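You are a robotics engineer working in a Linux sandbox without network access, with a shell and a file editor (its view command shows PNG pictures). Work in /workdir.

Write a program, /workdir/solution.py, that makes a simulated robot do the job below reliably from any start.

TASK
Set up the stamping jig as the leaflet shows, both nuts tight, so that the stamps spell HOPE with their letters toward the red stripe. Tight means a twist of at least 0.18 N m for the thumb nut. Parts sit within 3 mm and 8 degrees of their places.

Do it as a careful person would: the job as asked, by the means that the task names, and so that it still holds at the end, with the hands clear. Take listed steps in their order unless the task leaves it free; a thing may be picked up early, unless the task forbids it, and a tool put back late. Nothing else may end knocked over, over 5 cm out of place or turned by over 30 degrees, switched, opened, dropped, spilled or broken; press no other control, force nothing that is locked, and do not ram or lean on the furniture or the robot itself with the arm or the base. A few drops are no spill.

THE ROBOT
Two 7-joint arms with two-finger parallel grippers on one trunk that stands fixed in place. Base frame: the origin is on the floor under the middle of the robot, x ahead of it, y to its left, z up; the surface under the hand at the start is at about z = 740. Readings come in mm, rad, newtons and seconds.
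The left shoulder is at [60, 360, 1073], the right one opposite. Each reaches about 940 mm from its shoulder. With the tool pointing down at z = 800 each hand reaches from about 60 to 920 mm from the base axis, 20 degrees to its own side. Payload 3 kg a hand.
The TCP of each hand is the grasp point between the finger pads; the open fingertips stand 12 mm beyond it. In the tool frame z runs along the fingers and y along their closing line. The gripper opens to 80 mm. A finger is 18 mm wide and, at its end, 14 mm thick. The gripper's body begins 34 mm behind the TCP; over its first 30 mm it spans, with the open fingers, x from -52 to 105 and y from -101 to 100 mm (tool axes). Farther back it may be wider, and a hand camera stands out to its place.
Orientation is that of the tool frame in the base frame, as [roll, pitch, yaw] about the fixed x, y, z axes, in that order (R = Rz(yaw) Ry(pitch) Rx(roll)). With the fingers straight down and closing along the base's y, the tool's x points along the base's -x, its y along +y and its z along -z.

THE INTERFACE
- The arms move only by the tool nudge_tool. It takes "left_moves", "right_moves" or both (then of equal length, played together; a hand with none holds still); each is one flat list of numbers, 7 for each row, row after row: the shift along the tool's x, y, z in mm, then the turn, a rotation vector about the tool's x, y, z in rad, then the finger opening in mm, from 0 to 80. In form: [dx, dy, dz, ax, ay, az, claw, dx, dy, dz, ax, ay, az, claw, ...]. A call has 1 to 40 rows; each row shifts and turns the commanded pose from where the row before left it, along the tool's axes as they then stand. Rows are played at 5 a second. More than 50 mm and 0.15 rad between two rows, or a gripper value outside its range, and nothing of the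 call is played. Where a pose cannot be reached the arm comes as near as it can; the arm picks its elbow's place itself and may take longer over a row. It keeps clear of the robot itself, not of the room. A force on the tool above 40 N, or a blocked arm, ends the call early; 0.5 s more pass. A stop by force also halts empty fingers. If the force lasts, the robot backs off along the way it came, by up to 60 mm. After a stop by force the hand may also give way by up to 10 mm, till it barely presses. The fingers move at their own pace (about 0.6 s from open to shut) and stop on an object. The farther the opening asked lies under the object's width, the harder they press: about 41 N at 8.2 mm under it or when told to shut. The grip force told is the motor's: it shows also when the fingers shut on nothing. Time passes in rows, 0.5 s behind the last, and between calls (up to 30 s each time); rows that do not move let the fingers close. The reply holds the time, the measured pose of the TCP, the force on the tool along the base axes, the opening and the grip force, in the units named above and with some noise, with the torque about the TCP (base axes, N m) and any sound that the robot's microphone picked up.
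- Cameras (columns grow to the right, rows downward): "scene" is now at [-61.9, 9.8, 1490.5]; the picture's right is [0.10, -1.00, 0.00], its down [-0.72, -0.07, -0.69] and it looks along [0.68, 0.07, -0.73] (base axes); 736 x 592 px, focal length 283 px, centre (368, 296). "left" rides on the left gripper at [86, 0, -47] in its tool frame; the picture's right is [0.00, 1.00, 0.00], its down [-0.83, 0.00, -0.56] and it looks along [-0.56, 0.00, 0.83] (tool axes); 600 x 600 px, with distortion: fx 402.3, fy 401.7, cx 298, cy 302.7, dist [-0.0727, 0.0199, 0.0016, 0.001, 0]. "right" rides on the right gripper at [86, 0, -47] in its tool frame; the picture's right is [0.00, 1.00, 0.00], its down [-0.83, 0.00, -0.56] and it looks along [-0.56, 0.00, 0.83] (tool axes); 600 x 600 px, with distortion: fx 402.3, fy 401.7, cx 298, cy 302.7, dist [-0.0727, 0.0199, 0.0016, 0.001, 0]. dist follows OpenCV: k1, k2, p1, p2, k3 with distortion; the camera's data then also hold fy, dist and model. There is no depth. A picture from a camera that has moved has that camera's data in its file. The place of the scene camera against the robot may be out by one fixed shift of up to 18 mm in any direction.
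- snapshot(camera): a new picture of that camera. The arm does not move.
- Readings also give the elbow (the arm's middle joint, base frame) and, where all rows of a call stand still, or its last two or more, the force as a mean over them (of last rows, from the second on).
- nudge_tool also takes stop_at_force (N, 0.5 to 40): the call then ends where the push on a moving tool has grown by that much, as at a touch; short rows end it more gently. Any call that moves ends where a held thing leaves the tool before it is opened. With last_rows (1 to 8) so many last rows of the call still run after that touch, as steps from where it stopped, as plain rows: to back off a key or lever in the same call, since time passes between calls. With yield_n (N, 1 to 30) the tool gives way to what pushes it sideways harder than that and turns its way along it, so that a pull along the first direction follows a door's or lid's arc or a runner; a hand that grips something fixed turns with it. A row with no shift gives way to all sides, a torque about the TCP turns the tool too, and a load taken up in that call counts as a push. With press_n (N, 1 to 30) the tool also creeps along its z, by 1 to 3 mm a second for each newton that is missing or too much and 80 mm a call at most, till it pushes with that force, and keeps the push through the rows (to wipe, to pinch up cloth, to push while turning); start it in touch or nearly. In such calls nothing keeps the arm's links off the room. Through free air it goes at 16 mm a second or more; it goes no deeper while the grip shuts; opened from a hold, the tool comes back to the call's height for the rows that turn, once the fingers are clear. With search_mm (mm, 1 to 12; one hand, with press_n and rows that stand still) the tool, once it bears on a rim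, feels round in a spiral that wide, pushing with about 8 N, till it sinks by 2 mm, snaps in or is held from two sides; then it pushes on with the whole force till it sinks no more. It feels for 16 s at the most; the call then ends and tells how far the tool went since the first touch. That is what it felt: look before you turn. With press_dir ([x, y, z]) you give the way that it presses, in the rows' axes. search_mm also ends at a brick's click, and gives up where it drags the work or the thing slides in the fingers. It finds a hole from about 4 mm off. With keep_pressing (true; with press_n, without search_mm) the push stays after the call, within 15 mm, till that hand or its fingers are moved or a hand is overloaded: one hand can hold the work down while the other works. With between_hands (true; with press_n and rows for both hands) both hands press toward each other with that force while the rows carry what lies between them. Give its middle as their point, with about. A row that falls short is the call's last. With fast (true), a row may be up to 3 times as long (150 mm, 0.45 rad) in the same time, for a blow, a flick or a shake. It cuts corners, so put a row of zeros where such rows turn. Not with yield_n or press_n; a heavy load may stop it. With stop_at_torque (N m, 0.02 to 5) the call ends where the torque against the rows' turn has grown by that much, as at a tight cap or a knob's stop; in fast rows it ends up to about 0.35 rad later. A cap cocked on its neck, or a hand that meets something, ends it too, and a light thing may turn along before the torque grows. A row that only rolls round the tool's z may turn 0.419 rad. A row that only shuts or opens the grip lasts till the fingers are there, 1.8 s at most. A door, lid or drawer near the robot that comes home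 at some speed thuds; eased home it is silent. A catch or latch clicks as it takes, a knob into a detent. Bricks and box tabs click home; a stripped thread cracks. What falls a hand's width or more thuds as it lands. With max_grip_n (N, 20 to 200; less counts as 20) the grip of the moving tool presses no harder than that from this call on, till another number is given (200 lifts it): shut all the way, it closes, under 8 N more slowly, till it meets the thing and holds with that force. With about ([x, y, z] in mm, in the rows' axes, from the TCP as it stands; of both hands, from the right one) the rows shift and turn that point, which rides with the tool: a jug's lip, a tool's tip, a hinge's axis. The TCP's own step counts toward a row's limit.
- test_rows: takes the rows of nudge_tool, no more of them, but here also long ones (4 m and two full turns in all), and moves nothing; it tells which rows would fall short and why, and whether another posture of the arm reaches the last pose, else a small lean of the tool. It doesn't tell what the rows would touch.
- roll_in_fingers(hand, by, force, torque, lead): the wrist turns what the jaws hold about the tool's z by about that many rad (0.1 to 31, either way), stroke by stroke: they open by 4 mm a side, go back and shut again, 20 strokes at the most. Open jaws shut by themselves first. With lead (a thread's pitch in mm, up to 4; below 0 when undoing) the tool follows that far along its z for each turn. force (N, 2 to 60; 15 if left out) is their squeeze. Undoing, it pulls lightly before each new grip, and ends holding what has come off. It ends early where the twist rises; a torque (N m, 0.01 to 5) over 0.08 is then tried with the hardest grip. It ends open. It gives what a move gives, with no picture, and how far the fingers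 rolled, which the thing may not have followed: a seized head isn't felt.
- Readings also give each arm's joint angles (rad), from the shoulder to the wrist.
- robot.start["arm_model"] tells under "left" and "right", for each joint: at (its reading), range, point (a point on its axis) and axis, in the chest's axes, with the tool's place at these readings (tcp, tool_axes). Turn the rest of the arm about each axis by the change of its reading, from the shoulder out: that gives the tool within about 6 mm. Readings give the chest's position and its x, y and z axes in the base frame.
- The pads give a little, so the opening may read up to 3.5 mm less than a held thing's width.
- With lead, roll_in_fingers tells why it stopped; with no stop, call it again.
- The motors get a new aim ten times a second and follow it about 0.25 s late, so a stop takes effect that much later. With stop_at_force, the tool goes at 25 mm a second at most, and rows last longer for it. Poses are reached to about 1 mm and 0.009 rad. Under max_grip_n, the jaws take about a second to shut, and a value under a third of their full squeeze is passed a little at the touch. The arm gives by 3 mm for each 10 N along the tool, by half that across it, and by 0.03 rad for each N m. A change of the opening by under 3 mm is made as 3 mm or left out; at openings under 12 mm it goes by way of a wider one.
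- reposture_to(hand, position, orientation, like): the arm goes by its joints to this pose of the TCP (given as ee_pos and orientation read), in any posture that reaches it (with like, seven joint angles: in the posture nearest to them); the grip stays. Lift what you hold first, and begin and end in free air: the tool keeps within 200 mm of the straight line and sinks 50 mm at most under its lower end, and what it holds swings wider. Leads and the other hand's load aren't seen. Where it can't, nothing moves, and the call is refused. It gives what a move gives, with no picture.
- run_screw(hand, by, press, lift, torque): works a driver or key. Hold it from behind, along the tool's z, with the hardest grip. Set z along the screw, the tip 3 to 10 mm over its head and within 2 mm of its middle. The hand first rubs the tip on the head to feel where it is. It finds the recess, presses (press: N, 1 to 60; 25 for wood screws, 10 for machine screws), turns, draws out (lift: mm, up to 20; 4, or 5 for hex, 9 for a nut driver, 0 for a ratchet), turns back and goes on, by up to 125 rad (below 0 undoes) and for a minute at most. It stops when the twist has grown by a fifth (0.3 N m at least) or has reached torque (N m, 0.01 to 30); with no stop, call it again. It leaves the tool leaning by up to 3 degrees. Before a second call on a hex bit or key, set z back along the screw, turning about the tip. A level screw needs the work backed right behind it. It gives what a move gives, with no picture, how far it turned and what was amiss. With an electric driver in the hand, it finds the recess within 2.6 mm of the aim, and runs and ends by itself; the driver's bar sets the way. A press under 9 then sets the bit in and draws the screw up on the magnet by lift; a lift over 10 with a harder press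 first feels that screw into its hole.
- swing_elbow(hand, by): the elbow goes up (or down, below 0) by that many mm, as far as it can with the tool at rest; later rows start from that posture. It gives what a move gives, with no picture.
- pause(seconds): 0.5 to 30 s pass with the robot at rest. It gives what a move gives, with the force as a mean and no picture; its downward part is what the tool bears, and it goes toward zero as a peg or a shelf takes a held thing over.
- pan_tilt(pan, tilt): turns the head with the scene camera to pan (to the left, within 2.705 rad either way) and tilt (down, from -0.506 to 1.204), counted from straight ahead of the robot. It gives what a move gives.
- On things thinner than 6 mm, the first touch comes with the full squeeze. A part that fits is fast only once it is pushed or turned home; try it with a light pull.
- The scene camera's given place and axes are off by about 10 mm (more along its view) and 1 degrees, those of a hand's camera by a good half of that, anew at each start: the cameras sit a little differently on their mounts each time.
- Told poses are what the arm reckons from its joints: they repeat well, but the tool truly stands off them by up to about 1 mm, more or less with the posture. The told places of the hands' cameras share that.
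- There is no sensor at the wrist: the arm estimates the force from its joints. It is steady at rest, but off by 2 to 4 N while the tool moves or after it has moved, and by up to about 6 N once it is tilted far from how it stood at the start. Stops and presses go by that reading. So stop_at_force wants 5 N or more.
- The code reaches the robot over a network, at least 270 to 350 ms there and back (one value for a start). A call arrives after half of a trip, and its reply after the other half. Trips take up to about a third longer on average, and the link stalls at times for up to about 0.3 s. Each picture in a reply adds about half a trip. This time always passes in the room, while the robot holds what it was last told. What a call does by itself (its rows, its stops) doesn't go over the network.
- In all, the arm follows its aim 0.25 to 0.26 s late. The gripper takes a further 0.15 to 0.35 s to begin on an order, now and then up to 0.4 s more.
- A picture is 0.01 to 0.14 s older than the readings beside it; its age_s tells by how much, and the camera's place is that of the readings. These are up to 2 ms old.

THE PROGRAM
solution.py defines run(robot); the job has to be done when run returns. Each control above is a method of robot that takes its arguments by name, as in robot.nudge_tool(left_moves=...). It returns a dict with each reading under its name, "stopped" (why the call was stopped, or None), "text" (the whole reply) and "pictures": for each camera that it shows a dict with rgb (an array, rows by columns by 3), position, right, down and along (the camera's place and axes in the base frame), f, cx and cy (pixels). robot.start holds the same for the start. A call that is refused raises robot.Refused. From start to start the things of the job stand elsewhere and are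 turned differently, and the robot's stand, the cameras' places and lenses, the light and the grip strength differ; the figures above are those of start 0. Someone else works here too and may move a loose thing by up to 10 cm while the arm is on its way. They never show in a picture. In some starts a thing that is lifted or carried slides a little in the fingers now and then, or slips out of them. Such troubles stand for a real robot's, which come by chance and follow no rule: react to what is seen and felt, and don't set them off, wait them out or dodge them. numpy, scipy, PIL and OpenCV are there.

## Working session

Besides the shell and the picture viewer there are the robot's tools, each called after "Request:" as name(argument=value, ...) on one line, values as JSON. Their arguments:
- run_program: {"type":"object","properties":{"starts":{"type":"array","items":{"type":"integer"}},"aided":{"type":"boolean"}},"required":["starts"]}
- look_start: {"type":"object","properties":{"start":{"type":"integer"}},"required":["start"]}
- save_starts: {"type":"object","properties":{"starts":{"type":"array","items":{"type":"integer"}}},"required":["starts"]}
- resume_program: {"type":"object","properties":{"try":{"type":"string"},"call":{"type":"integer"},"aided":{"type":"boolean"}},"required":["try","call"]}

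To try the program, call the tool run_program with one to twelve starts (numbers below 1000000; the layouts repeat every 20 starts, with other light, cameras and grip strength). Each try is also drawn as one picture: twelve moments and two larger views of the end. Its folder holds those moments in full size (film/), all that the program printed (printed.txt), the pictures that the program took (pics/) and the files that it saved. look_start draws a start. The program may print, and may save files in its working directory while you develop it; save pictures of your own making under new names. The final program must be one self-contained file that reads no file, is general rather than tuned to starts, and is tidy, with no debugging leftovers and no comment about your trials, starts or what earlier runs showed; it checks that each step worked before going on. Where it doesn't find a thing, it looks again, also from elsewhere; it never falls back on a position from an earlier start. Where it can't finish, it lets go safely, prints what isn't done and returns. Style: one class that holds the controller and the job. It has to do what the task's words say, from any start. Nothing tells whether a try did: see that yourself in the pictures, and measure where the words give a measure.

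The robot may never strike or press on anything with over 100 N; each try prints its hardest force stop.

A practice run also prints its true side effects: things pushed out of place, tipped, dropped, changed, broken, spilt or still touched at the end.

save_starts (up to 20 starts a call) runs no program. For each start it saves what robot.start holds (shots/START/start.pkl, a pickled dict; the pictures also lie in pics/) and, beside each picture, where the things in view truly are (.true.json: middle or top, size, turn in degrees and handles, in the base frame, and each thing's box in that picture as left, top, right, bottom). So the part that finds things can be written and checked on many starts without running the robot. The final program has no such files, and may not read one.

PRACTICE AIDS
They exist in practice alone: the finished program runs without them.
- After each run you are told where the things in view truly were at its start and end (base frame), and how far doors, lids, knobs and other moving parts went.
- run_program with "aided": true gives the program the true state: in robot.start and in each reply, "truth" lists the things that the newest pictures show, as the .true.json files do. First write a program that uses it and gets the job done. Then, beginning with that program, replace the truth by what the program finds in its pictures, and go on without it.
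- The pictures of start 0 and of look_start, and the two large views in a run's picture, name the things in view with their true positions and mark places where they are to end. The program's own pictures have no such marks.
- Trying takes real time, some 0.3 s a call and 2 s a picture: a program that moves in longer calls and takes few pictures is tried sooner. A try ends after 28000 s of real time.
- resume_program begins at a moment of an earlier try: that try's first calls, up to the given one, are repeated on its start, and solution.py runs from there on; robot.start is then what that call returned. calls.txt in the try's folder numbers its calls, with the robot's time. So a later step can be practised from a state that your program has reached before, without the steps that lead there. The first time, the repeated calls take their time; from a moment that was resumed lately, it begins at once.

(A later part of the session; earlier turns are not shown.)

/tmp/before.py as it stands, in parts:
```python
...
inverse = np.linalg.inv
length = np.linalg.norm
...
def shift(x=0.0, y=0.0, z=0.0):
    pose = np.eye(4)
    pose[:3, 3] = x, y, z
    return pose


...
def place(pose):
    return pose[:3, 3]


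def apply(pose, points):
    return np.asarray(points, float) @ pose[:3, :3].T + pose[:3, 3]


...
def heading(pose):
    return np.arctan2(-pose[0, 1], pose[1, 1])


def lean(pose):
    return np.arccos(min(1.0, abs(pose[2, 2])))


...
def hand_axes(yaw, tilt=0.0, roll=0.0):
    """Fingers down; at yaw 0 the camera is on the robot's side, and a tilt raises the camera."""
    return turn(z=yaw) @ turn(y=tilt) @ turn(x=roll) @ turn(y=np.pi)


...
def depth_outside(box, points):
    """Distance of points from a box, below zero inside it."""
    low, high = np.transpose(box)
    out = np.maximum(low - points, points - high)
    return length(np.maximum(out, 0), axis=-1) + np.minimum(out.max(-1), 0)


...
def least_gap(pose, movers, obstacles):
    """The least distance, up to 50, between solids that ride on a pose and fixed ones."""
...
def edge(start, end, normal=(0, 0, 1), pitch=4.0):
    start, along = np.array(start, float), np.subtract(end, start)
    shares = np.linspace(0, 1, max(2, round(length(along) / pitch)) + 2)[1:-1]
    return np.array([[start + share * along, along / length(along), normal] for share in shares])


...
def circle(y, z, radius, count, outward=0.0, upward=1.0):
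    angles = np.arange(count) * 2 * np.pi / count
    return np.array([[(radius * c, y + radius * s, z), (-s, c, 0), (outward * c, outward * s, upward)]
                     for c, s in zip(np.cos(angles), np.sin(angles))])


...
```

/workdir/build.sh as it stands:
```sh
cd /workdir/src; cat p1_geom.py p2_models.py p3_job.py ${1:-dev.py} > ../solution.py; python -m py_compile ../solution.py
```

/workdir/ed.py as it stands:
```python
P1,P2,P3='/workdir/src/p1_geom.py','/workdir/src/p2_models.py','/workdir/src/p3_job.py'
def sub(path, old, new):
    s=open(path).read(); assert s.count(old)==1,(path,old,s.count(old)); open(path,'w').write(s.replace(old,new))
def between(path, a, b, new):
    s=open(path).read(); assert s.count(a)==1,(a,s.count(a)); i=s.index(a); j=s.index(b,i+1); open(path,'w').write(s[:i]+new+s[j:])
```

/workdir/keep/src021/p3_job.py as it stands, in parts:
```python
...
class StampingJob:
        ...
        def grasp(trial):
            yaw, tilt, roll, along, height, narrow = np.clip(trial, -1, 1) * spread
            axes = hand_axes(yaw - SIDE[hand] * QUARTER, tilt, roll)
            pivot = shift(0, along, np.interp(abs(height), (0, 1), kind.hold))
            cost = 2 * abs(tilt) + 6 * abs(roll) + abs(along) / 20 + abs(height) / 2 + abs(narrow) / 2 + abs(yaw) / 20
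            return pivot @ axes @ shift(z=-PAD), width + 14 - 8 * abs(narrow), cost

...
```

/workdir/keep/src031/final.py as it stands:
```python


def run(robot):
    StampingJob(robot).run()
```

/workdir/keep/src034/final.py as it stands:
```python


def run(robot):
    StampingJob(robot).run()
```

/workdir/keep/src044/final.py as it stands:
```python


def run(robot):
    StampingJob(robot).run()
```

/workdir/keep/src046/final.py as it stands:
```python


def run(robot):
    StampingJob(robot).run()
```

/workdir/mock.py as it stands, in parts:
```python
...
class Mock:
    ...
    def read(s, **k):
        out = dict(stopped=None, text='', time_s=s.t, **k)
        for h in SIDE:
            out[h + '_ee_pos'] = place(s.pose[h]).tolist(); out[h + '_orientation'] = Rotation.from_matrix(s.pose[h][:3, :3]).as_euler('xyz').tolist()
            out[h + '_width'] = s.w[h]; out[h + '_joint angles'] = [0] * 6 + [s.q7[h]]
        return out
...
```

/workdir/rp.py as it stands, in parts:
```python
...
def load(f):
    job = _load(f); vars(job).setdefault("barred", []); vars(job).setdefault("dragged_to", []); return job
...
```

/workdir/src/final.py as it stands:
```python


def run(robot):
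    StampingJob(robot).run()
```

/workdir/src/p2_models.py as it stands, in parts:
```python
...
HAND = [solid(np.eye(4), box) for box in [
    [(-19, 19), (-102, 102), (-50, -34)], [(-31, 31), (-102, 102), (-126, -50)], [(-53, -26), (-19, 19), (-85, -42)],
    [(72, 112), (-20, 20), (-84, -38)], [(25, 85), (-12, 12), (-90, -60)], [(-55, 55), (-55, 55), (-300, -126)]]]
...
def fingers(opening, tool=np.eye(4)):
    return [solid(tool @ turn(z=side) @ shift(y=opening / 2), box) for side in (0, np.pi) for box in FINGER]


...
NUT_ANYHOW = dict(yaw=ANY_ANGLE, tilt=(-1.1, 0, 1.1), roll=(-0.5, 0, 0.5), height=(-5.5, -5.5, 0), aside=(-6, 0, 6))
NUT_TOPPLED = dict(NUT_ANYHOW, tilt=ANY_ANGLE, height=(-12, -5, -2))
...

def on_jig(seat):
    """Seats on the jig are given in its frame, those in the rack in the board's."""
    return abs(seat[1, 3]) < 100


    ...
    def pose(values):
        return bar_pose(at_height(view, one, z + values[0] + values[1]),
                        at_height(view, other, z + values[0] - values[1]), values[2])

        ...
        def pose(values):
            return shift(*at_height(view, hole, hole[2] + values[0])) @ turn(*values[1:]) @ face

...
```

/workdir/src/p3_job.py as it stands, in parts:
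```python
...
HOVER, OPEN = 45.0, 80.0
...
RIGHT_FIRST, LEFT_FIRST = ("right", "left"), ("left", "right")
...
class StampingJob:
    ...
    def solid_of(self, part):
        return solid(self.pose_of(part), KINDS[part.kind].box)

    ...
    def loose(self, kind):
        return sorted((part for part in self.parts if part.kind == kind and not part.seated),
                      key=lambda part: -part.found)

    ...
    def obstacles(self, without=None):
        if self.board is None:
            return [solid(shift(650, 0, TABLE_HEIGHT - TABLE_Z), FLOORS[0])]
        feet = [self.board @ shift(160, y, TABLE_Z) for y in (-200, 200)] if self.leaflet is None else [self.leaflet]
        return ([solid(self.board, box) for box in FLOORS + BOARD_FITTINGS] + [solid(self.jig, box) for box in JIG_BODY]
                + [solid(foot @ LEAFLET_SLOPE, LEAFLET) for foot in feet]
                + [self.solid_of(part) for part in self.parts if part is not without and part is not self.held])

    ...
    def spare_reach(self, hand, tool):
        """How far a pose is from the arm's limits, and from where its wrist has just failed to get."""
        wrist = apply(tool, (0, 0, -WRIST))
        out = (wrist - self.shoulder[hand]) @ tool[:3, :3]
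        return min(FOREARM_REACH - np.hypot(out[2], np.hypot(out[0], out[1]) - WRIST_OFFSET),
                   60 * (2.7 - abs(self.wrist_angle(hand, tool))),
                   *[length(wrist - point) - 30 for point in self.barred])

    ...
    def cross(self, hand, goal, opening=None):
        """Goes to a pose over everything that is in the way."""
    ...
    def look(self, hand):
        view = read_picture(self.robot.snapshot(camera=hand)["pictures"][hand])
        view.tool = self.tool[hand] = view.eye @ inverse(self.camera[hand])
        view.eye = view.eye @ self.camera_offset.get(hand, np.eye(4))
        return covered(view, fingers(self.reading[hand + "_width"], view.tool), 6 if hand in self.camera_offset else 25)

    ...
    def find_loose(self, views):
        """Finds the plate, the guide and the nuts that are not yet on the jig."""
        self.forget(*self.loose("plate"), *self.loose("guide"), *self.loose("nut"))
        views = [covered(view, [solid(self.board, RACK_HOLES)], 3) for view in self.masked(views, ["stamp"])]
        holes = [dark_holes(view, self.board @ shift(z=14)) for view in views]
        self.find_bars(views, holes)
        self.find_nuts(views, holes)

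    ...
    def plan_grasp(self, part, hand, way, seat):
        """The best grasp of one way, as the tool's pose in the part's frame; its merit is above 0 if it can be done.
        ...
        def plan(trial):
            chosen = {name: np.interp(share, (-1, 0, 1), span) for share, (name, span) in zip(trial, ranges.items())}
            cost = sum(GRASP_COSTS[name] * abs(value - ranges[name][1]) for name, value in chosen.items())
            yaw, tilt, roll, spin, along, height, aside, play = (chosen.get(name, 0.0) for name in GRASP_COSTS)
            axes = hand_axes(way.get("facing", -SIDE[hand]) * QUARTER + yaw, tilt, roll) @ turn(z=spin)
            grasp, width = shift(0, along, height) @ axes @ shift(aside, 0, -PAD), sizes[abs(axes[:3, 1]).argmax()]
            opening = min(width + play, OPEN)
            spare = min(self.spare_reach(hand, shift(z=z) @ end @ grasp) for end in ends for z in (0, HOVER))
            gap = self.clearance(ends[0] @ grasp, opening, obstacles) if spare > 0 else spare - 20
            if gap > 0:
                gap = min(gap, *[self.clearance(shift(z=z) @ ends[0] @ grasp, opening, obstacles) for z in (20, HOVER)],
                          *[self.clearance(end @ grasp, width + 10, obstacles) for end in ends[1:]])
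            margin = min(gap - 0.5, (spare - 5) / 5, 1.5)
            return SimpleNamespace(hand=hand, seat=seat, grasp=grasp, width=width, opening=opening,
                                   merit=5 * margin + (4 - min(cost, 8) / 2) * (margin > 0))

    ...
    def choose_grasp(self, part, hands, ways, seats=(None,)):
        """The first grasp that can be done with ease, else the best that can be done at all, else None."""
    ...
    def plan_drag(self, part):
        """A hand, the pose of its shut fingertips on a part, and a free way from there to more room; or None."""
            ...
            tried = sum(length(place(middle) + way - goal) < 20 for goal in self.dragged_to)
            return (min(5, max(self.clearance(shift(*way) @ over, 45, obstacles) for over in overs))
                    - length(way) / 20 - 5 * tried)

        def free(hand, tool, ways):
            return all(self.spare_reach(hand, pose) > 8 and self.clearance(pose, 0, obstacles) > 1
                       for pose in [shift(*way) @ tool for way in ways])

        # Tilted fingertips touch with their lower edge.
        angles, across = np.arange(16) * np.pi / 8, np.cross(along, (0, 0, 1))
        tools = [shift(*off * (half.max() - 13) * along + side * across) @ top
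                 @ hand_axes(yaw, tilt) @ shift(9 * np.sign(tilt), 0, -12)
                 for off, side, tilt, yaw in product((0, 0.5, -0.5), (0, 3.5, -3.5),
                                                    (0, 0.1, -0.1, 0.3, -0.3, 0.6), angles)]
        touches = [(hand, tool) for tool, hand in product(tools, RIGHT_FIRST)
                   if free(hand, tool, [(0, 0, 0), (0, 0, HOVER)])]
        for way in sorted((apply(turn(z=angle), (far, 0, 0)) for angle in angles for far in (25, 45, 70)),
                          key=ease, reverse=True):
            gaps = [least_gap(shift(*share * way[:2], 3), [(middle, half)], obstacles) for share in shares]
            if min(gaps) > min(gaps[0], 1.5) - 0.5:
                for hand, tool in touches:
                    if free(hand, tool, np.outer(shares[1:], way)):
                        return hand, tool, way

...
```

View /workdir/v/m.png

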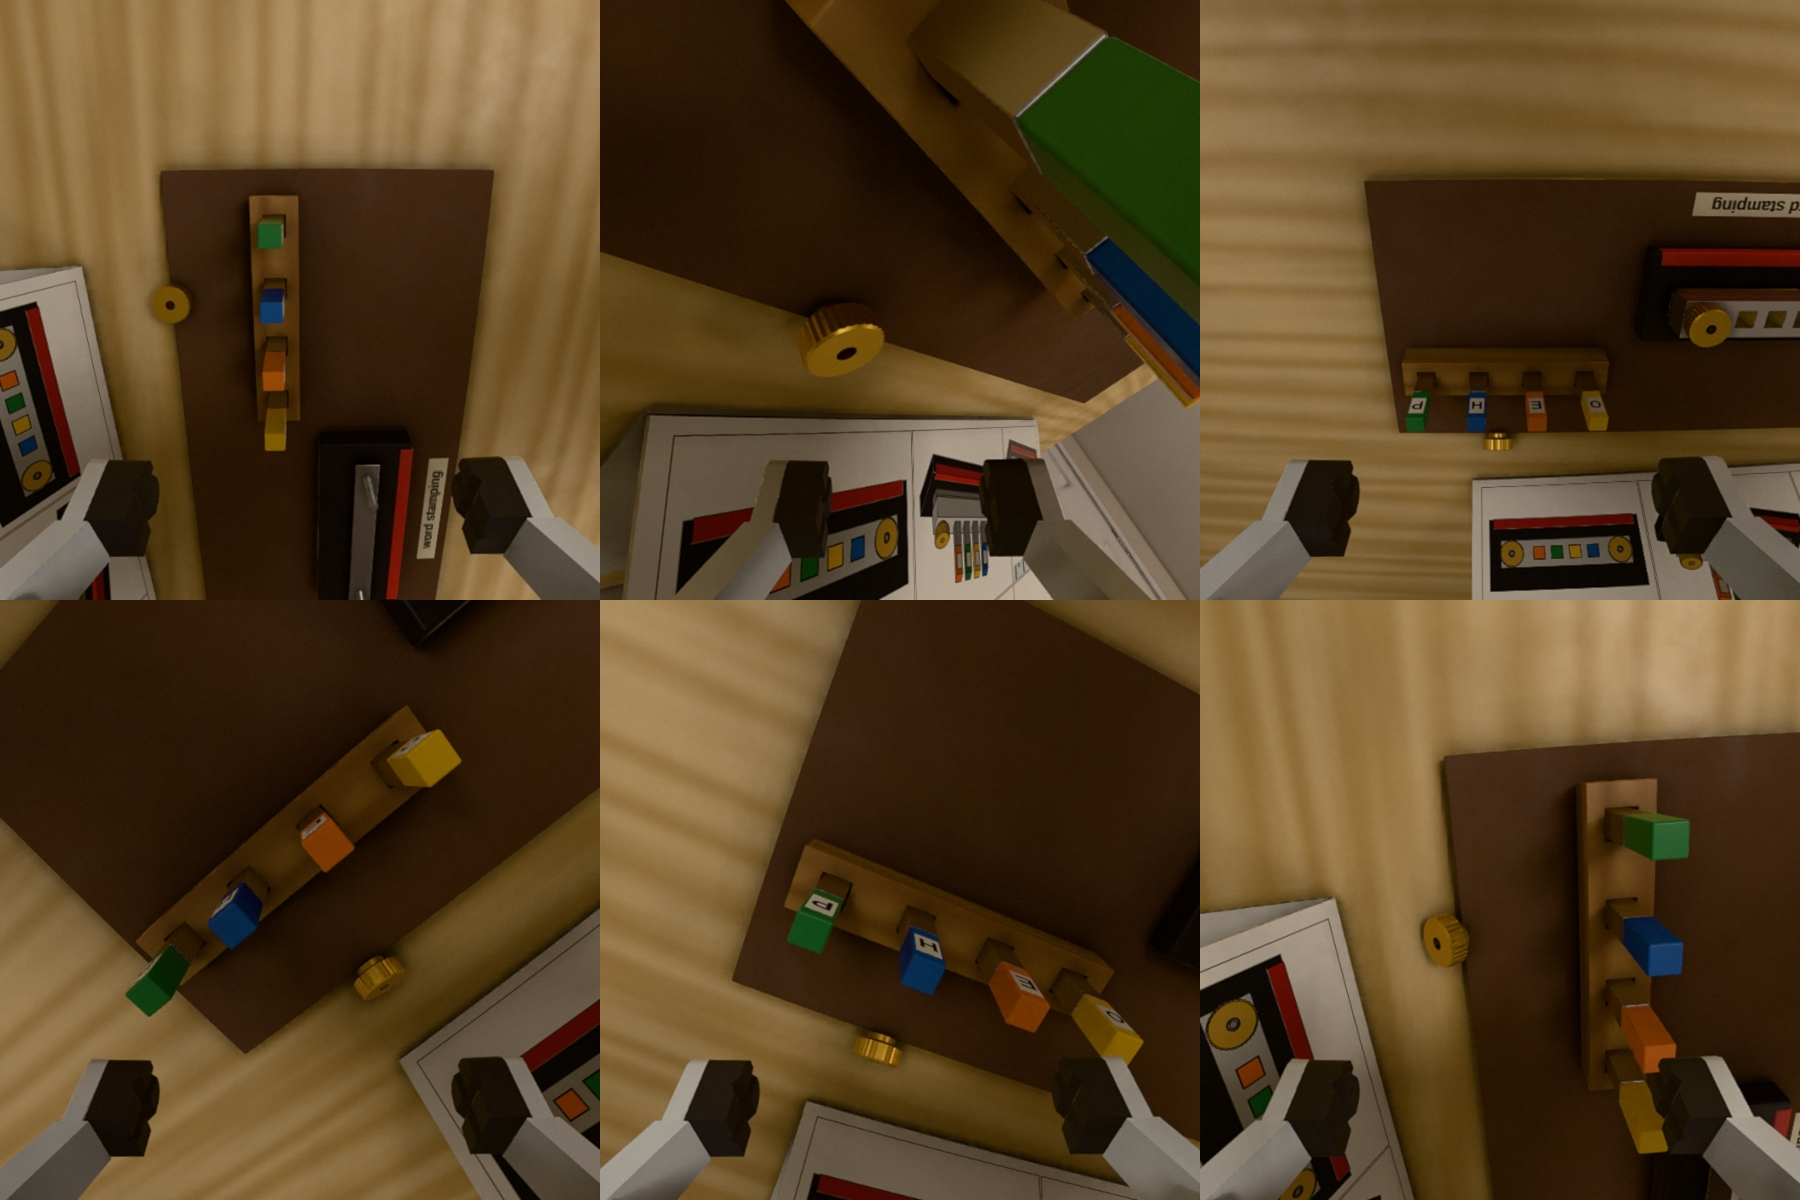

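```bash
cd /workdir && sh build.sh && cat rp.py && cat lg.sh
```

```text
import pickle, glob, os, re, sys
exec(compile(''.join(open(f'/workdir/src/{n}.py').read() for n in ('p1_geom', 'p2_models', 'p3_job')), 'job', 'exec'))
np.set_printoptions(suppress=True, precision=2, linewidth=200)
def log(*a): pass
def rd(d): return glob.glob(f'/workdir/runs/{d}')[0] if '/' not in d else d
def states(d, name='*'): return sorted(glob.glob(f'{rd(d)}/state*_{name}.pkl'), key=lambda f: (int(re.search(r'state(\d+)', f)[1]), os.path.getmtime(f)))
def load(f):
    job = _load(f); vars(job).setdefault("barred", []); vars(job).setdefault("dragged_to", []); return job
def _load(f):
    job = StampingJob.__new__(StampingJob); vars(job).update(pickle.load(open(f, 'rb'))); job.dir = os.path.dirname(f); job.n = int(re.search(r'state(\d+)', f)[1])
    if 'mount' in vars(job): job.camera = vars(job).pop('mount')
    if not hasattr(job, 'board'):
        job.board = job.jig if 'state42_' in f or job.n < 43 else load(states(job.dir, 'find_loose')[0]).jig
        for p in job.parts:
            if not p.seated and p.kind != 'stamp': p.pose = inverse(job.board) @ job.jig @ p.pose
    return job
def getview(job, n=None):
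    n = n or job.n
    v = pickle.load(open(f'{job.dir}/view{n}.pkl', 'rb')); pic = v['pic']; pic['rgb'] = cv2.imdecode(pic['rgb'], 1)
    job.robot = SimpleNamespace(snapshot=lambda camera: dict(pictures={camera: pic}))
    if 'reading' in v: job.reading = v['reading']
    view = job.look(v['hand']); view.truth = v['truth']; view.hand = v['hand']; view.rgb = pic['rgb']; view.n = n
    return view
def draw(view, shapes=(), scale=2, crop=None, mask=True):
    im = cv2.resize(view.rgb[..., ::-1], None, fx=scale, fy=scale, interpolation=cv2.INTER_CUBIC)
    if mask:
        cs, _ = cv2.findContours(cv2.resize(view.open, None, fx=scale, fy=scale, interpolation=cv2.INTER_NEAREST), cv2.RETR_LIST, cv2.CHAIN_APPROX_SIMPLE); cv2.drawContours(im, cs, -1, (255, 0, 255), 1)
    allp = []
    for (shape, pose), col in zip(shapes, [(0, 255, 0), (0, 0, 255), (255, 255, 0), (0, 255, 255)] * 9):
        px, ac, seen = edge_pixels(view, carried(inverse(view.eye) @ pose, shape))
        for p in px[seen]: cv2.circle(im, tuple(((p + .5) * scale - .5).round().astype(int)), 1, col, -1); allp.append(p)
    if crop and allp:
        lo = np.maximum(np.min(allp, 0) - crop, 0) * scale; hi = (np.max(allp, 0) + crop) * scale; im = im[int(lo[1]):int(hi[1]), int(lo[0]):int(hi[0])]
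    return im
def sheet(ims, path, cols=3, size=500):
    out = []
    for im in ims:
        k = size / max(im.shape[:2]); im = cv2.resize(im, None, fx=k, fy=k, interpolation=cv2.INTER_AREA); c = np.zeros((size, size, 3), np.uint8); c[:im.shape[0], :im.shape[1]] = im[:size, :size]; out.append(c)
    out += [0 * out[0]] * (-len(out) % cols)
    cv2.imwrite(path, np.vstack([np.hstack(out[i:i + cols]) for i in range(0, len(out), cols)]))
# compact log: lg.sh run from-call to-call
awk -v a=$2 -v b=$3 '{ if (match($0,/^ *#[0-9]+/)) { s=$1; n=substr(s,2)+0 } else if (match($0,/#[0-9]+$/)) n=substr($0,RSTART+1)+0; if (n>=a && n<=b) print }' /workdir/runs/$1/log.txt | grep -v "^ *> \(check_grip\|follow_jig\|settle\|lower_to\|measure\|attempt\|release\|need\|choose_grasp\|move(\|confirm\)" | sed 's/  */ /g; s/ nudge//; s/ rows/ r/; s/cpu[0-9.]*//; s/{.stopped in row.*//; s/, /,/g; s/: the force on the tool changed by as.*/ TOUCH/; s/stopped in row/row/; s/ (\(left\|right\) hand)//; s/{.stop_at_force.: 6}/saf/; s/ lean0.0//g; s/ yaw-\?0.0>/>/g; s/ T\[[^]]*\]//; s/ t[0-9.]* / /; s/ q7 [-0-9.]*//' | grep -v "^ \?< \(settle\|release\|pick\|insert\|attempt\|need\|move\|confirm\|mount_[a-z]*\) *\(True\|False\)\? *$" | if [ -z "$CALLS" ]; then grep -v "^ #"; else cat; fi | cut -c1-${W:-200}
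```

Request:
run_program(starts=[129], aided=true)

```text
start 129: the program ran to its end; ended at 1081 s after 327 calls; force stops 0; side effects: none; picture: runs/047_start129/film.png
truly, at the start (base frame, mm): brass name plate middle [662.0, 190.0, 760.0], turned -90.0 degrees; stamp guide middle [732.0, 190.0, 759.0], turned -90.0 degrees; blue letter stamp middle [752.0, -205.0, 785.0], turned -90.0 degrees; yellow letter stamp middle [752.0, -125.0, 785.0], turned -90.0 degrees; green letter stamp middle [752.0, -245.0, 785.0], turned -90.0 degrees; orange letter stamp middle [752.0, -165.0, 785.0], turned -90.0 degrees; thumb nut middle [619.0, 150.0, 756.0], turned 153.0 degrees; thumb nut middle [824.0, -192.0, 756.0], turned -160.0 degrees; stamping jig middle [687.0, 0.0, 777.0], turned -90.0 degrees; brown job board middle [717.0, 0.0, 755.0], turned -90.0 degrees; pendant box middle [572.0, -610.0, 749.0], turned -86.0 degrees; wax tin middle [662.0, -610.0, 748.0], turned -90.0 degrees
truly, at the end (base frame, mm): stamp guide middle [684.0, 1.0, 788.0], turned -89.0 degrees; blue letter stamp middle [684.0, 31.0, 814.0], turned -89.0 degrees; yellow letter stamp middle [685.0, 11.0, 814.0], turned -90.0 degrees; green letter stamp middle [684.0, -9.0, 814.0], turned -89.0 degrees; orange letter stamp middle [685.0, -29.0, 814.0], turned -90.0 degrees; thumb nut middle [685.0, -60.0, 805.0], turned 75.0 degrees; thumb nut middle [684.0, 60.0, 805.0], turned 104.0 degrees; teal mailer left inner wall middle [482.0, -636.0, 741.0], turned to -0.0 degrees (shut 90.0, open 0.0); teal mailer left wall top middle [482.0, -665.0, 741.0], turned to -0.0 degrees (shut 90.0, open 0.0); pendant box middle [572.0, -610.0, 749.0], turned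 -86.0 degrees; teal mailer left front ear middle [405.0, -703.0, 741.0], turned to -0.0 degrees (shut 90.0, open 0.0); teal mailer left outer wall middle [482.0, -695.0, 741.0], turned to -0.0 degrees (shut 90.0, open 0.0); teal mailer left back ear middle [559.0, -703.0, 741.0], turned to 0.0 degrees (shut 90.0, open 0.0); wax tin middle [662.0, -610.0, 748.0], turned -90.0 degrees; teal mailer front wall middle [404.0, -810.0, 741.0], turned to 0.0 degrees (shut 90.0, open 0.0); teal mailer middle [482.0, -810.0, 741.0], turned -90.0 degrees
truly, parts that move: teal mailer left inner wall turns from 90 (shut) to 0 (open) degrees: -0 at the start, -0 to -0 on the way, -0 at the end; teal mailer left wall top turns from 90 (shut) to 0 (open) degrees: -0 at the start, -0 to -0 on the way, -0 at the end; teal mailer left front ear turns from 90 (shut) to 0 (open) degrees: -0 at the start, -0 to -0 on the way, -0 at the end; teal mailer left outer wall turns from 90 (shut) to 0 (open) degrees: -0 at the start, -0 to -0 on the way, -0 at the end; teal mailer left back ear turns from 90 (shut) to 0 (open) degrees: 0 at the start, 0 to 0 on the way, 0 at the end; teal mailer front wall turns from 90 (shut) to 0 (open) degrees: 0 at the start, 0 to 0 on the way, 0 at the end
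the nut was missed by the fingers
The jig is set up and spells HOPE.
```

```bash
cd /workdir && sh build.sh final.py && grep -n "mount_nut" runs/047_start129/log.txt | head
```

```text
178: > mount_nut() #88
228: < mount_nut   cpu9.6
274: > mount_nut() #137
300: ! mount_nut: the nut was missed by the fingers
303: > mount_nut() #145
362: < mount_nut   cpu71.6
365: > mount_nut() #180
431: < mount_nut   cpu34.7
```

```bash
cd /workdir && cmp solution.py keep/solution046.py && CALLS=1 W=260 sh lg.sh 047_start129 137 146; echo ....; W=230 sh lg.sh 047_start129 146 225
```

```text
 < follow_jig <[685.8 -0.3 749.2] yaw-0.4> found 0.98 
 < tighten 0.84 nut<[ 0. -60. 63.3]> ERR[ 0.4 -0.3 0.5] tilt0 yaw74.0 
 > mount_nut() #137
 < need (nut<[ 136.4 -193.3 14.1]>) 
 < choose_grasp 
 < choose_grasp 
 > move_aside(nut<[ 136.4 -193.3 14.1]>,(.),.) #137
 < choose_grasp plan[r <[-0. -4. 5.8] yaw53.8 lean28.7> o40 m7.3] 
 > pick(nut<[ 136.4 -193.3 14.1]>,plan[r <[-0. -4. 5.8] yaw53.8 lean28.7> o40 m7.3]) #137
 #138 r r11 p[824.8,-194.9,813.2] F[1.3,1.9,0.1] w44.5/0.1 q [-0.1 1.2 0.4 0.9 0.1 1.2 -0.9] e1107 
 #139 r r3 p[824.8,-195.0,813.0] F[1.1,1.9,-0.2] w40.5/0.1 q [-0.1 1.2 0.4 0.9 0.1 1.2 -0.9] e1107 
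 < measure True 0.91 nut<[ 136. -193.2 14.2]> ERR[-0.1 -0.1 -0. ] tilt0 yaw-160.0 
 #141 r r3 p[824.2,-196.1,789.3] F[0.6,1.2,0.3] w40.5/0.1 q [-0.1 1.3 0.4 0.9 0.1 1.1 -0.9] e1096 
 #142 r r6 saf p[824.4,-196.8,768.3] F[0.8,0.2,0.2] w40.5/0.2 q [-0.1 1.3 0.4 0.8 0.1 1.1 -0.9] e1079 
 < lower_to -0.49 
 #143 r r3 p[826.6,-196.7,777.5] F[-0.6,1.8,13.1] w10.6/43.6 q [-0.1 1.3 0.4 0.8 0.1 1.1 -0.9] e1082 
 #144 r r3 p[827.2,-197.2,780.0] F[1.4,1.2,0.2] w40.5/0.0 q [-0.1 1.3 0.4 0.8 0.1 1.1 -0.9] e1084 
 #145 r r3 p[824.5,-196.8,813.9] F[0.7,1.4,-0.7] w40.5/0.1 q [-0.1 1.2 0.4 0.9 0.1 1.1 -0.9] e1115 
 ! pick: the nut was missed by the fingers
 ! move_aside: the nut was missed by the fingers
 ! mount_nut: the nut was missed by the fingers
 > mount_nut() #145
 #146 r r19 p[401.9,-509.3,1035.7] F[0.5,-0.8,0.0] w40.5/0.0 q [-0.6 -0.5 0.2 2.7 0.1 1. -0.5] e1389 
....
 < follow_jig <[687.2 0.9 748.7] yaw-0.3> found 0.97 
 < follow_jig <[686. 0. 748.8] yaw-0.4> found 0.97 
 > find_loose((view149,view151,view153,view156,view158,view160)) #160
 < find_loose nut<[ 152.1 -198.1 8.1] yaw-2.5 lean26.7>0.85 
 > find_loose((view162,view164,view166,view149,view151,view153,view156,view158)) #166
 < find_loose nut<[ 152. -198.1 8. ] yaw-2.8 lean27.1>0.86 
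 < need (nut<[ 152. -198.1 8. ] yaw-2.8 lean27.1>) 
 > move_aside(nut<[ 152. -198.1 8. ] yaw-2.8 lean27.1>,(.),.) #166
 < choose_grasp plan[r <[-4.6 -2.3 5.6] yaw42.2 lean21.9> o40 m4.3] 
 > pick(nut<[ 152. -198.1 8. ] yaw-2.8 lean27.1>,plan[r <[-4.6 -2.3 5.6] yaw42.2 lean21.9> o40 m4.3]) #166
 < measure True 0.77 nut<[ 151.7 -198.4 8. ] yaw-2.7 lean27.5> ERR[-0.1 -0.5 0.5] tilt28 yaw-145.0 
 < lower_to 0.67 
 < check_grip grip [-3.67 -0.81 7.84] pitch -16.5 roll -13.6 found 0.75 at <[ 156.2 -196.3 52.1] yaw1.4 lean27.2> ERR[0.2 0.5 0.7] tilt26 yaw-146.0 
 < choose_grasp plan[r <[0. 0. 5.] yaw-175.3> o40 m11.3] 
 < lower_to 15.54 
 < move_aside True 
 > mount_nut() #180
 < follow_jig <[686.8 0.9 748.7] yaw-0.3> found 0.95 
 < follow_jig <[685.8 0.1 749. ] yaw-0.4> found 0.98 
 > find_loose((view184,view186,view188,view191,view193,view195)) #195
 < find_loose nut<[ 15.7 -190.1 14.1]>0.84 
 < need (nut<[ 15.7 -190.1 14.1]>) 
 < choose_grasp plan[r <[ 0. -0. 4.9] yaw176.0> o40 m11.4] 
 > pick(nut<[ 15.7 -190.1 14.1]>,plan[r <[ 0. -0. 4.9] yaw176.0> o40 m11.4]) #195
 < measure True 1.00 nut<[ 15.7 -190. 14.2]> ERR[-0.5 0.1 -0. ] tilt0 yaw-159.0 
 < lower_to 0.93 
 < check_grip grip [-0.5 -0.2 4.34] pitch -0.1 roll 0.0 found 0.79 at <[ 18.5 -188.7 59.6] yaw0.5 lean0.1> ERR[ 0. -0.8 -0.3] tilt0 yaw-159.0 
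 > insert(<[ 0. 60. 69.] yaw-85.9>,.) #204
 < check_grip grip [-0.47 -0.19 4.34] pitch -0.1 roll 0.0 found 0.87 at <[-0.5 59.9 83.9] yaw-85.6 lean0.2> ERR[-0.2 -0. 0.9] tilt0 yaw115.0 
 < follow_jig <[685.6 -0.1 749.4] yaw-0.2> found 0.90 
 < lower_to 2.87 
 < check_grip grip [-0.6 -0.2 4.34] pitch -0.1 roll 0.0 found 0.87 at <[ 0.1 60.1 69.3] yaw-86.2 lean0.2> ERR[-0.1 -0.1 0.7] tilt0 yaw113.0 
 > tighten(nut<[ 0. 60. 69.]>) #217
 < follow_jig <[685.4 0.1 748.8]> found 0.98 
 < follow_jig <[685.2 -0.5 748.9] yaw-0.2> found 1.00 
```

```bash
cd /workdir && export OMP_NUM_THREADS=1 OPENBLAS_NUM_THREADS=1 && cat > t50.py <<'EOF'
exec(open('rp.py').read())
import json,time
from PIL import Image
def brief(x): return f"<{place(x).round(1)} yaw{np.degrees(heading(x)):.1f} lean{np.degrees(lean(x)):.1f}>"
job=load('runs/047_start129/state137_attempt.pkl')
nut=job.loose('nut')[0]; print('leaflet',brief(inverse(job.board)@job.leaflet), 'board', brief(job.board))
t=time.time(); plan=job.choose_grasp(nut,RIGHT_FIRST,[NUT_ANYHOW]); print(time.time()-t, plan.merit, brief(plan.grasp), 'roll',np.arcsin(plan.grasp[2,1]),'tilt',np.arcsin(plan.grasp[2,0]))
rim=np.vstack([circle(0,z,12.85,48)[:,0] for z in (0,-3,-6,-9.6)]); p=apply(inverse(plan.grasp),rim)
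for side in (1,-1): print(side, p[(side*p[:,1]).argmax()], 'reach in pad', (side*p[(abs(p[:,0])<9)&(p[:,2]<10),1]).max())
def pic(run, name):
    d = json.load(open(f"/workdir/runs/{run}/pics/{name}.json")); d["rgb"] = np.array(Image.open(f"/workdir/runs/{run}/pics/{name}.png").convert("RGB")); return d
views=[]
for n in ('188_right','190_right','192_right','181_right','183_right','185_right'):
    job.robot=SimpleNamespace(snapshot=lambda camera: dict(pictures={camera:pic('046_start129',n)})); job.reading['right_width']=80; views.append(job.look('right'))
job.find_loose(views); nut=job.loose('nut')[0]; print(brief(nut.pose), nut.pose[:3,2], nut.found)
pickle.dump(nut.pose,open('nut129.pkl','wb'))
for hand in RIGHT_FIRST:
  for way in (NUT_ANYHOW,NUT_TOPPLED):
    plan=job.plan_grasp(nut,hand,way,None); print(hand, plan.merit, brief(plan.grasp))
t=time.time(); print(job.plan_drag(nut), time.time()-t)
EOF
python t50.py
```

```text
leaflet <[196.7  -3.   -9. ] yaw2.3 lean0.0> board <[687.7   1.  748.7] yaw0.1 lean0.0>
4.27374267578125 7.339051926282055 <[-0.  -4.   5.8] yaw53.8 lean28.7> roll 0.3850299159518877 tilt -0.304636435358026
1 [ 0.27 11.91 11.66] reach in pad 11.10168263646974
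-1 [  0.57 -15.51  10.76] reach in pad 15.037373236284097
<[ 152.  -192.5    7.6] yaw-0.4 lean48.7> [ 0.75 -0.01  0.66] 0.8384012044270833
right -1.0895982189116467 <[-5.  -2.2  0.1] yaw42.2 lean47.8>
right -7.490813407240192 <[-6.7 -1.4 -0.7] yaw-170.0 lean72.4>
left -468.0424491300232 <[-7.9  4.1 -8.1] yaw-31.2 lean66.5>
left -347.727434487399 <[ -5.7   4.3 -17.8] yaw-36.5 lean88.6>
None 0.49079108238220215
```

```bash
cd /workdir && export OMP_NUM_THREADS=1 OPENBLAS_NUM_THREADS=1 && cat > t51.py <<'EOF'
exec(open('rp.py').read())
job=load('runs/047_start129/state137_attempt.pkl'); nut=job.loose('nut')[0]; nut.pose=pickle.load(open('nut129.pkl','rb'))
(middle, half), obstacles = job.solid_of(nut), job.obstacles(nut)
top = shift(*place(middle) + (0, 0, min(half / (abs(middle[2, :3]) + 1e-6)))); print(place(inverse(job.board)@top))
for tilt in (-0.3,-0.1,0,0.1,0.2,0.3,0.6,0.9):
    row=[]
    for yaw in np.arange(16)*np.pi/8:
        tool=top @ hand_axes(yaw, tilt) @ shift(9 * np.sign(tilt), 0, -12)
        row.append(f"{least_gap(tool,HAND,obstacles):4.0f}/{least_gap(tool,fingers(0),obstacles):2.0f}/{min(99,job.spare_reach('right',tool)):3.0f}")
    print(tilt,' '.join(row))
EOF
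python t51.py; cat mc.py | head -70
```

```text
[ 146.73 -192.41   13.55]
-0.3  -11/15/ 53  -11/14/ 54   -7/14/ 47   -8/14/ 35  -25/14/ 17  -29/14/ -4  -23/14/-24  -14/14/-39  -33/15/-48  -33/14/-48  -30/14/-40  -27/14/-25  -28/14/ -6  -22/14/ 15  -16/14/ 33  -14/14/ 46
-0.1  -13/15/ 19  -10/14/ 19   -7/14/ 18  -18/14/ 15  -25/14/ 11  -25/14/  6  -13/14/  2  -13/14/ -2  -33/14/ -4  -33/14/ -4  -19/14/ -3  -15/14/-26  -26/14/ -3  -26/14/ 10  -15/14/ 14  -17/14/ 17
0   -9/14/  8   -9/14/  8   -7/14/  8  -16/14/  8  -26/14/  8  -26/14/  8  -14/14/  8  -13/14/  8  -33/14/  8  -33/14/  8  -18/14/ -4  -16/14/-26  -26/14/ -2  -26/14/  8  -14/14/  8   -9/14/  8
0.1   -1/14/ -4   -1/14/ -4   -5/14/ -2  -15/14/  1  -26/14/  6  -26/14/ 10  -15/14/ 14  -11/14/ 17  -33/15/ 19  -32/14/ 19  -17/14/ -4  -18/14/-25  -25/14/ -1  -25/14/  6  -13/14/  2   -0/14/ -2
0.2    8/15/-25    7/14/-26   -5/14/-21  -22/14/-12  -27/14/  0  -24/14/ 13  -10/14/ 24  -11/14/ 33  -23/15/ 37  -23/14/ 19   -8/14/ -5  -12/14/-23  -25/14/  0  -27/14/  1  -18/14/-11    5/14/-20
0.3   13/15/-48    3/14/-48   -5/14/-40  -27/14/-25  -28/14/ -6  -22/14/ 15   -6/14/ 33   -8/14/ 46  -12/15/ 44  -12/14/ 19   -5/14/ -6   -8/14/-22  -25/14/  2  -29/14/ -4  -23/14/-24   -1/14/-39
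0.6  -33/15/-118  -32/14/-119  -33/14/-102  -33/14/-70  -31/14/-28  -16/14/ 15  -14/14/ 53  -14/14/ 73  -10/15/ 46  -14/14/ 18  -13/14/ -9  -14/14/-18  -23/14/  7  -33/14/-24  -33/14/-66  -35/14/-99
0.9  -33/15/-186  -33/14/-188  -33/14/-162  -33/14/-115  -33/14/-55  -24/14/  8  -26/14/ 62  -26/14/ 76  -21/15/ 47  -26/14/ 17  -26/14/-12  -23/14/-14  -20/14/ 11  -33/14/-49  -33/14/-110  -33/14/-159
"""mc.py kind first count: random awkward places for one part; planning only."""
import sys; kind, first, count = sys.argv[1], int(sys.argv[2]), int(sys.argv[3])
exec(open('/workdir/mock.py').read().split('def one(n)')[0])
def case(seed):
    import time; cv2.setNumThreads(1); R = np.random.default_rng(seed); n = R.choice(sorted(LAY)); job, robot = make(n); lay = LAY[n]
    job.board = job.jig = lay['jig']; job.leaflet = lay['leaflet']; job.prepared = True; job.once = 1; job.colours = dict.fromkeys(WORD, 0); job.camera_offset = dict(left=np.eye(4), right=np.eye(4))
    def seat(k, pose, letter=None): p = new_part(k, pose, 1, letter); p.seated = p.tight = True; job.parts.append(p)
    k = R.integers(4) if kind == 'stamp' else 0; base = kind.split('-')[0]; stage = ['plate', 'guide', 'nut', 'stamp'].index(base)
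    for i, l in enumerate(WORD):
        if i < k: seat('stamp', SOCKET_SEATS[i], l)
        elif i > k or kind != 'stamp': job.parts.append(new_part('stamp', RACK_SEATS['OEHP'.index(l)], 1, l))
    for kk, p in lay['parts']:
        st = ['plate', 'guide', 'nut'].index(kk)
        if st > stage: job.parts.append(new_part(kk, levelled(kk, p.copy()), 1))
        elif st < stage and kk != 'nut': seat(kk, SEATS[kk])
    for y in (STUDS if kind == 'stamp' else STUDS[1:] if base == 'nut' else []): seat('nut', shift(0, y, NUT_HOME_Z))
    box = KINDS[base].box
    while True:
        x, y = R.uniform(-125, 140), R.uniform(*dict(stamp=(-290, 130), nut=(-290, 150)).get(base, (-60, 290))); yaw = R.uniform(-np.pi, np.pi)
        if stage < 2: yaw = R.normal() * .4
        floor = 0 if abs(x - 30) < 110 and abs(y) < 280 else -9
        face = dict(stamp=turn(x=QUARTER), nut=np.eye(4), plate=np.eye(4), guide=np.eye(4)).get(kind); h = 6 if kind == 'stamp' else -box[2][0] / 2
        if kind == 'nut-up': face = turn(x=np.pi)
        if kind == 'nut-rim': face = turn(x=QUARTER); h = 13
        P = shift(x, y, floor + h) @ turn(z=yaw) @ face @ shift(*-np.mean(box, 1))
        if least_gap(job.board @ shift(z=.5) @ P, [solid(np.eye(4), box)], job.obstacles()) > .3: break
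    part = new_part(base, levelled(base, P), 1, WORD[k] if kind == 'stamp' else None); job.parts.append(part); t0 = time.time()
    try:
        for _ in range(9):
            if part.seated: break
            job.attempt(job.left_to_do()[0][1])
            if job.held: job.said.append('HELD'); break
    except (RuntimeError, AssertionError) as e: job.said.append(repr(e)[:60])
    sys.stdout.write(f"{'ok  ' if part.seated else 'FAIL'} {seed} lay{n} k{k} ({x:.0f},{y:.0f}) yaw{np.degrees(yaw):.0f} cpu{time.time() - t0:.0f} " + ' '.join(job.said) + '\n'); sys.stdout.flush()
from multiprocessing import Pool
Pool(2).map(case, range(first, first + count), 1)
```

```bash
cd /workdir && export OMP_NUM_THREADS=1 OPENBLAS_NUM_THREADS=1 && nproc && (timeout 500 python mc.py nut 0 60 > /tmp/mc_before.txt 2>&1; grep -c ^ok /tmp/mc_before.txt; grep -v ^ok /tmp/mc_before.txt | cut -c1-170); sed -n 1,60p mock.py | cut -c1-220; grep -l "missed by" runs/*/printed.txt runs/*/log.txt 2>/dev/null | tr '\n' ' '
```

```text
1
59
FAIL 1 lay11 k0 (127,-227) yaw162 cpu4 !!the nut cannot be reached mount_nut>work_on !!no nut is in sight mount_nut>need RuntimeError('no nut is in sight')
"""Kinematic stand-in for the robot with perfect perception: checks the planning only."""
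import sys, os, pickle, json, glob, numpy as np
os.makedirs('/tmp/mock', exist_ok=True); os.chdir('/tmp/mock')
src = ''.join(open(f'/workdir/src/{n}.py').read() for n in ('p1_geom', 'p2_models', 'p3_job'))
exec(compile(src, 'job', 'exec'))
open('/tmp/mock/job', 'w').write(src)
np.set_printoptions(suppress=True, precision=1, linewidth=200)
LAY = pickle.load(open('/workdir/layouts.pkl', 'rb'))
class Mock:
    class Refused(Exception): pass
    def __init__(s, n):
        s.start = pickle.load(open(f'/workdir/shots/{n}/start.pkl', 'rb')); s.t = 0; s.n = 0
        s.pose = {h: shift(*s.start[h + '_ee_pos']) @ turn(*Rotation.from_euler('xyz', s.start[h + '_orientation']).as_rotvec()) for h in SIDE}
        s.w = dict(left=80., right=80.); s.q7 = {h: s.start[h + '_joint angles'][6] for h in SIDE}; s.job = None; s.worst = 99; s.threaded = False
    def read(s, **k):
        out = dict(stopped=None, text='', time_s=s.t, **k)
        for h in SIDE:
            out[h + '_ee_pos'] = place(s.pose[h]).tolist(); out[h + '_orientation'] = Rotation.from_matrix(s.pose[h][:3, :3]).as_euler('xyz').tolist()
            out[h + '_width'] = s.w[h]; out[h + '_joint angles'] = [0] * 6 + [s.q7[h]]
        return out
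    def low(s, h):
        job = s.job; z0 = job.jig[2, 3]
        def floor(p): q = apply(inverse(job.jig), p); return z0 + np.where((abs(q[:, 0] - 30) < 110) & (abs(q[:, 1]) < 280), 0, TABLE_Z)
        pts = np.vstack([apply(p, WIRE * hf) for p, hf in fingers(s.w[h], s.pose[h]) + ([solid(s.pose[h] @ job.held.grip, KINDS[job.held.kind].box)] if job.held else [])])
        return (pts[:, 2] - floor(pts)).min()
    def nudge_tool(s, left_moves=None, right_moves=None, **o):
        h = 'left' if left_moves else 'right'; rows = np.reshape(left_moves or right_moves, (-1, 7)); assert 1 <= len(rows) <= 40
        stopped = None; s.t += .9; s.n += 1
        if 'press_n' in o: s.threaded = True
        elif s.threaded: s.threaded = False; out = s.read(); out['stopped'] = 'force'; return out
        for r in rows:
            assert length(r[:3]) <= 50 and (length(r[3:6]) <= 0.15 or (length(r[3:5]) == 0 and abs(r[5]) <= .419)) and 0 <= r[6] <= 80, r
            z = s.pose[h][2, 3]; s.pose[h] = nudged(s.pose[h], r); s.t += .2
            q = SIDE[h] * (heading(s.pose[h]) - s.job.azimuth(h, s.pose[h])) + .15; s.q7[h] += wrap(q - s.q7[h])
            assert -3.65 < s.q7[h] < 2.08, ('q7', h, s.q7[h])
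            s.worst = min(s.worst, s.job.spare_reach(h, s.pose[h]))
            s.w[h] = r[6] if r[6] > 0 else s.width
            if 'stop_at_force' in o and s.pose[h][2, 3] < z:
                job = s.job; d = s.low(h)
                if job.held and getattr(job, 'target', None) is not None: d = min(d, (s.pose[h] @ job.held.grip)[2, 3] - (job.jig @ job.target)[2, 3])
                if d < 0: s.pose[h] = shift(z=-d) @ s.pose[h]; stopped = 'force'; break
        out = s.read(); out['stopped'] = stopped
        return out
    def roll_in_fingers(s, by, **k):
        s.t += 80; out = s.read(); s.rolled = getattr(s, 'rolled', 0) + 1
        out['fingers rolled'] = 18 if by > 5 else .3
        if s.rolled % 3 != 1: out['stopped'] = 'the twist at the wrist rose to the torque asked for'
        return out
    def pause(s, **k): return s.read()
def make(n, lay=None):
    lay = lay or LAY[n]; robot = Mock(n); robot.truth = []
    class J(StampingJob):
        def look(s, hand): robot.t += .4; return SimpleNamespace(tool=s.tool[hand])
        def find_board(s): s.jig = s.board = lay['jig']
        def screened(s, view, subject=None): return view
        def follow_jig(s, view): pass
        def measure(s, part, view): return True
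        def check_grip(s, view): pass
        def find_loose(s, views):
            if not getattr(s, 'once', 0): s.parts += [new_part(k, levelled(k, p.copy()), 1) for k, p in lay['parts']]; s.once = 1
runs/023_start41/printed.txt runs/032_start109/printed.txt runs/034_start109/printed.txt runs/046_start129/printed.txt runs/047_start129/printed.txt runs/023_start41/log.txt runs/034_start109/log.txt runs/047_start129/log.txt 
```

```bash
cd /workdir && export OMP_NUM_THREADS=1 OPENBLAS_NUM_THREADS=1 && python - <<'EOF'
from ed import *
sub(P2, '''def on_jig(seat):''', '''def nut_bite(grasp):
    """How far inside the pads' outline they would meet a nut's rim, on the worse side."""
    radius = 13 * grasp[:2, 1] / length(grasp[:2, 1])
    rim = apply(inverse(grasp), [[(*side * radius, z) for z in np.linspace(-9.6, 0, 5)] for side in (1, -1)])
    return -depth_outside([(-9, 9), (-20, 12)], rim[..., ::2]).min(1).max()


def on_jig(seat):''')
sub(P3, '''            margin = min(gap - 0.5, (spare - 5) / 5, 1.5)
''', '''            margin = min(gap - 0.5, (spare - 5) / 5, 1.5, nut_bite(grasp) - 2.5 if part.kind == "nut" else np.inf)
''')
between(P3, "        # Tilted fingertips touch with their lower edge.", "        for way in sorted(", '''        def touching(roll, off, side, tilt, yaw):
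            """Leaning fingertips touch with their lowest edge."""
            return (shift(*off * (half.max() - 13) * along + side * np.cross(along, (0, 0, 1))) @ top
                    @ hand_axes(yaw, tilt, roll) @ shift(9 * np.sign(tilt), 14 * np.sign(roll), -12))

        angles, tilts = np.arange(16) * np.pi / 8, (0, 0.1, -0.1, 0.3, -0.3, 0.6)
        choices = [*product([0], (0, 0.5, -0.5), (0, 3.5, -3.5), tilts, angles),
                   *product((0.2, -0.2, 0.45, -0.45), [0], [0], (*tilts, 0.2, 0.45), angles)]
        touches = [(hand, tool) for tool in (touching(*choice) for choice in choices) for hand in RIGHT_FIRST
                   if free(hand, tool, [(0, 0, 0), (0, 0, HOVER)])]
''')
EOF
cat >> t50.py <<'EOF'
p=job.plan_drag(nut); print(p and (p[0], brief(inverse(job.board)@p[1]), p[2]))
EOF
python t50.py; sed -n '/def plan_drag/,/def drag/p' src/p3_job.py
```

```text
leaflet <[196.7  -3.   -9. ] yaw2.3 lean0.0> board <[687.7   1.  748.7] yaw0.1 lean0.0>
3.379927396774292 3.805261082652483 <[-1.  -0.5  4. ] yaw149.9 lean10.8> roll -0.1356652421987361 tilt -0.12992996737382295
1 [ 2.15 13.62 11.73] reach in pad 13.133894510674084
-1 [  1.34 -13.14   5.75] reach in pad 13.141444630248904
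<[ 152.  -192.5    7.6] yaw-0.4 lean48.7> [ 0.75 -0.01  0.66] 0.8384012044270833
right -1.0895982189116467 <[-5.  -2.2  0.1] yaw42.2 lean47.8>
right -7.490813407240192 <[-6.7 -1.4 -0.7] yaw-170.0 lean72.4>
left -468.0424491300232 <[-7.9  4.1 -8.1] yaw-31.2 lean66.5>
left -347.727434487399 <[ -5.7   4.3 -17.8] yaw-36.5 lean88.6>
None 1.3306019306182861
None
    def plan_drag(self, part):
        """A hand, the pose of its shut fingertips on a part, and a free way from there to more room; or None."""
        (middle, half), obstacles = self.solid_of(part), self.obstacles(part)
        along, shares = middle[:3, half.argmax()], np.linspace(0, 1, 6)
        top = shift(*place(middle) + (0, 0, min(half / (abs(middle[2, :3]) + 1e-6))))
        overs = [top @ hand_axes(np.arctan2(along[1], along[0]) + side) @ shift(z=-12) for side in (0, np.pi)]

        def ease(way):
            tried = sum(length(place(middle) + way - goal) < 20 for goal in self.dragged_to)
            return (min(5, max(self.clearance(shift(*way) @ over, 45, obstacles) for over in overs))
                    - length(way) / 20 - 5 * tried)

        def free(hand, tool, ways):
            return all(self.spare_reach(hand, pose) > 8 and self.clearance(pose, 0, obstacles) > 1
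                       for pose in [shift(*way) @ tool for way in ways])

        def touching(roll, off, side, tilt, yaw):
            """Leaning fingertips touch with their lowest edge."""
            return (shift(*off * (half.max() - 13) * along + side * np.cross(along, (0, 0, 1))) @ top
                    @ hand_axes(yaw, tilt, roll) @ shift(9 * np.sign(tilt), 14 * np.sign(roll), -12))

        angles, tilts = np.arange(16) * np.pi / 8, (0, 0.1, -0.1, 0.3, -0.3, 0.6)
        choices = [*product([0], (0, 0.5, -0.5), (0, 3.5, -3.5), tilts, angles),
                   *product((0.2, -0.2, 0.45, -0.45), [0], [0], (*tilts, 0.2, 0.45), angles)]
        touches = [(hand, tool) for tool in (touching(*choice) for choice in choices) for hand in RIGHT_FIRST
                   if free(hand, tool, [(0, 0, 0), (0, 0, HOVER)])]
        for way in sorted((apply(turn(z=angle), (far, 0, 0)) for angle in angles for far in (25, 45, 70)),
                          key=ease, reverse=True):
            gaps = [least_gap(shift(*share * way[:2], 3), [(middle, half)], obstacles) for share in shares]
            if min(gaps) > min(gaps[0], 1.5) - 0.5:
                for hand, tool in touches:
                    if free(hand, tool, np.outer(shares[1:], way)):
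                        return hand, tool, way

    def drag(self, part):
```

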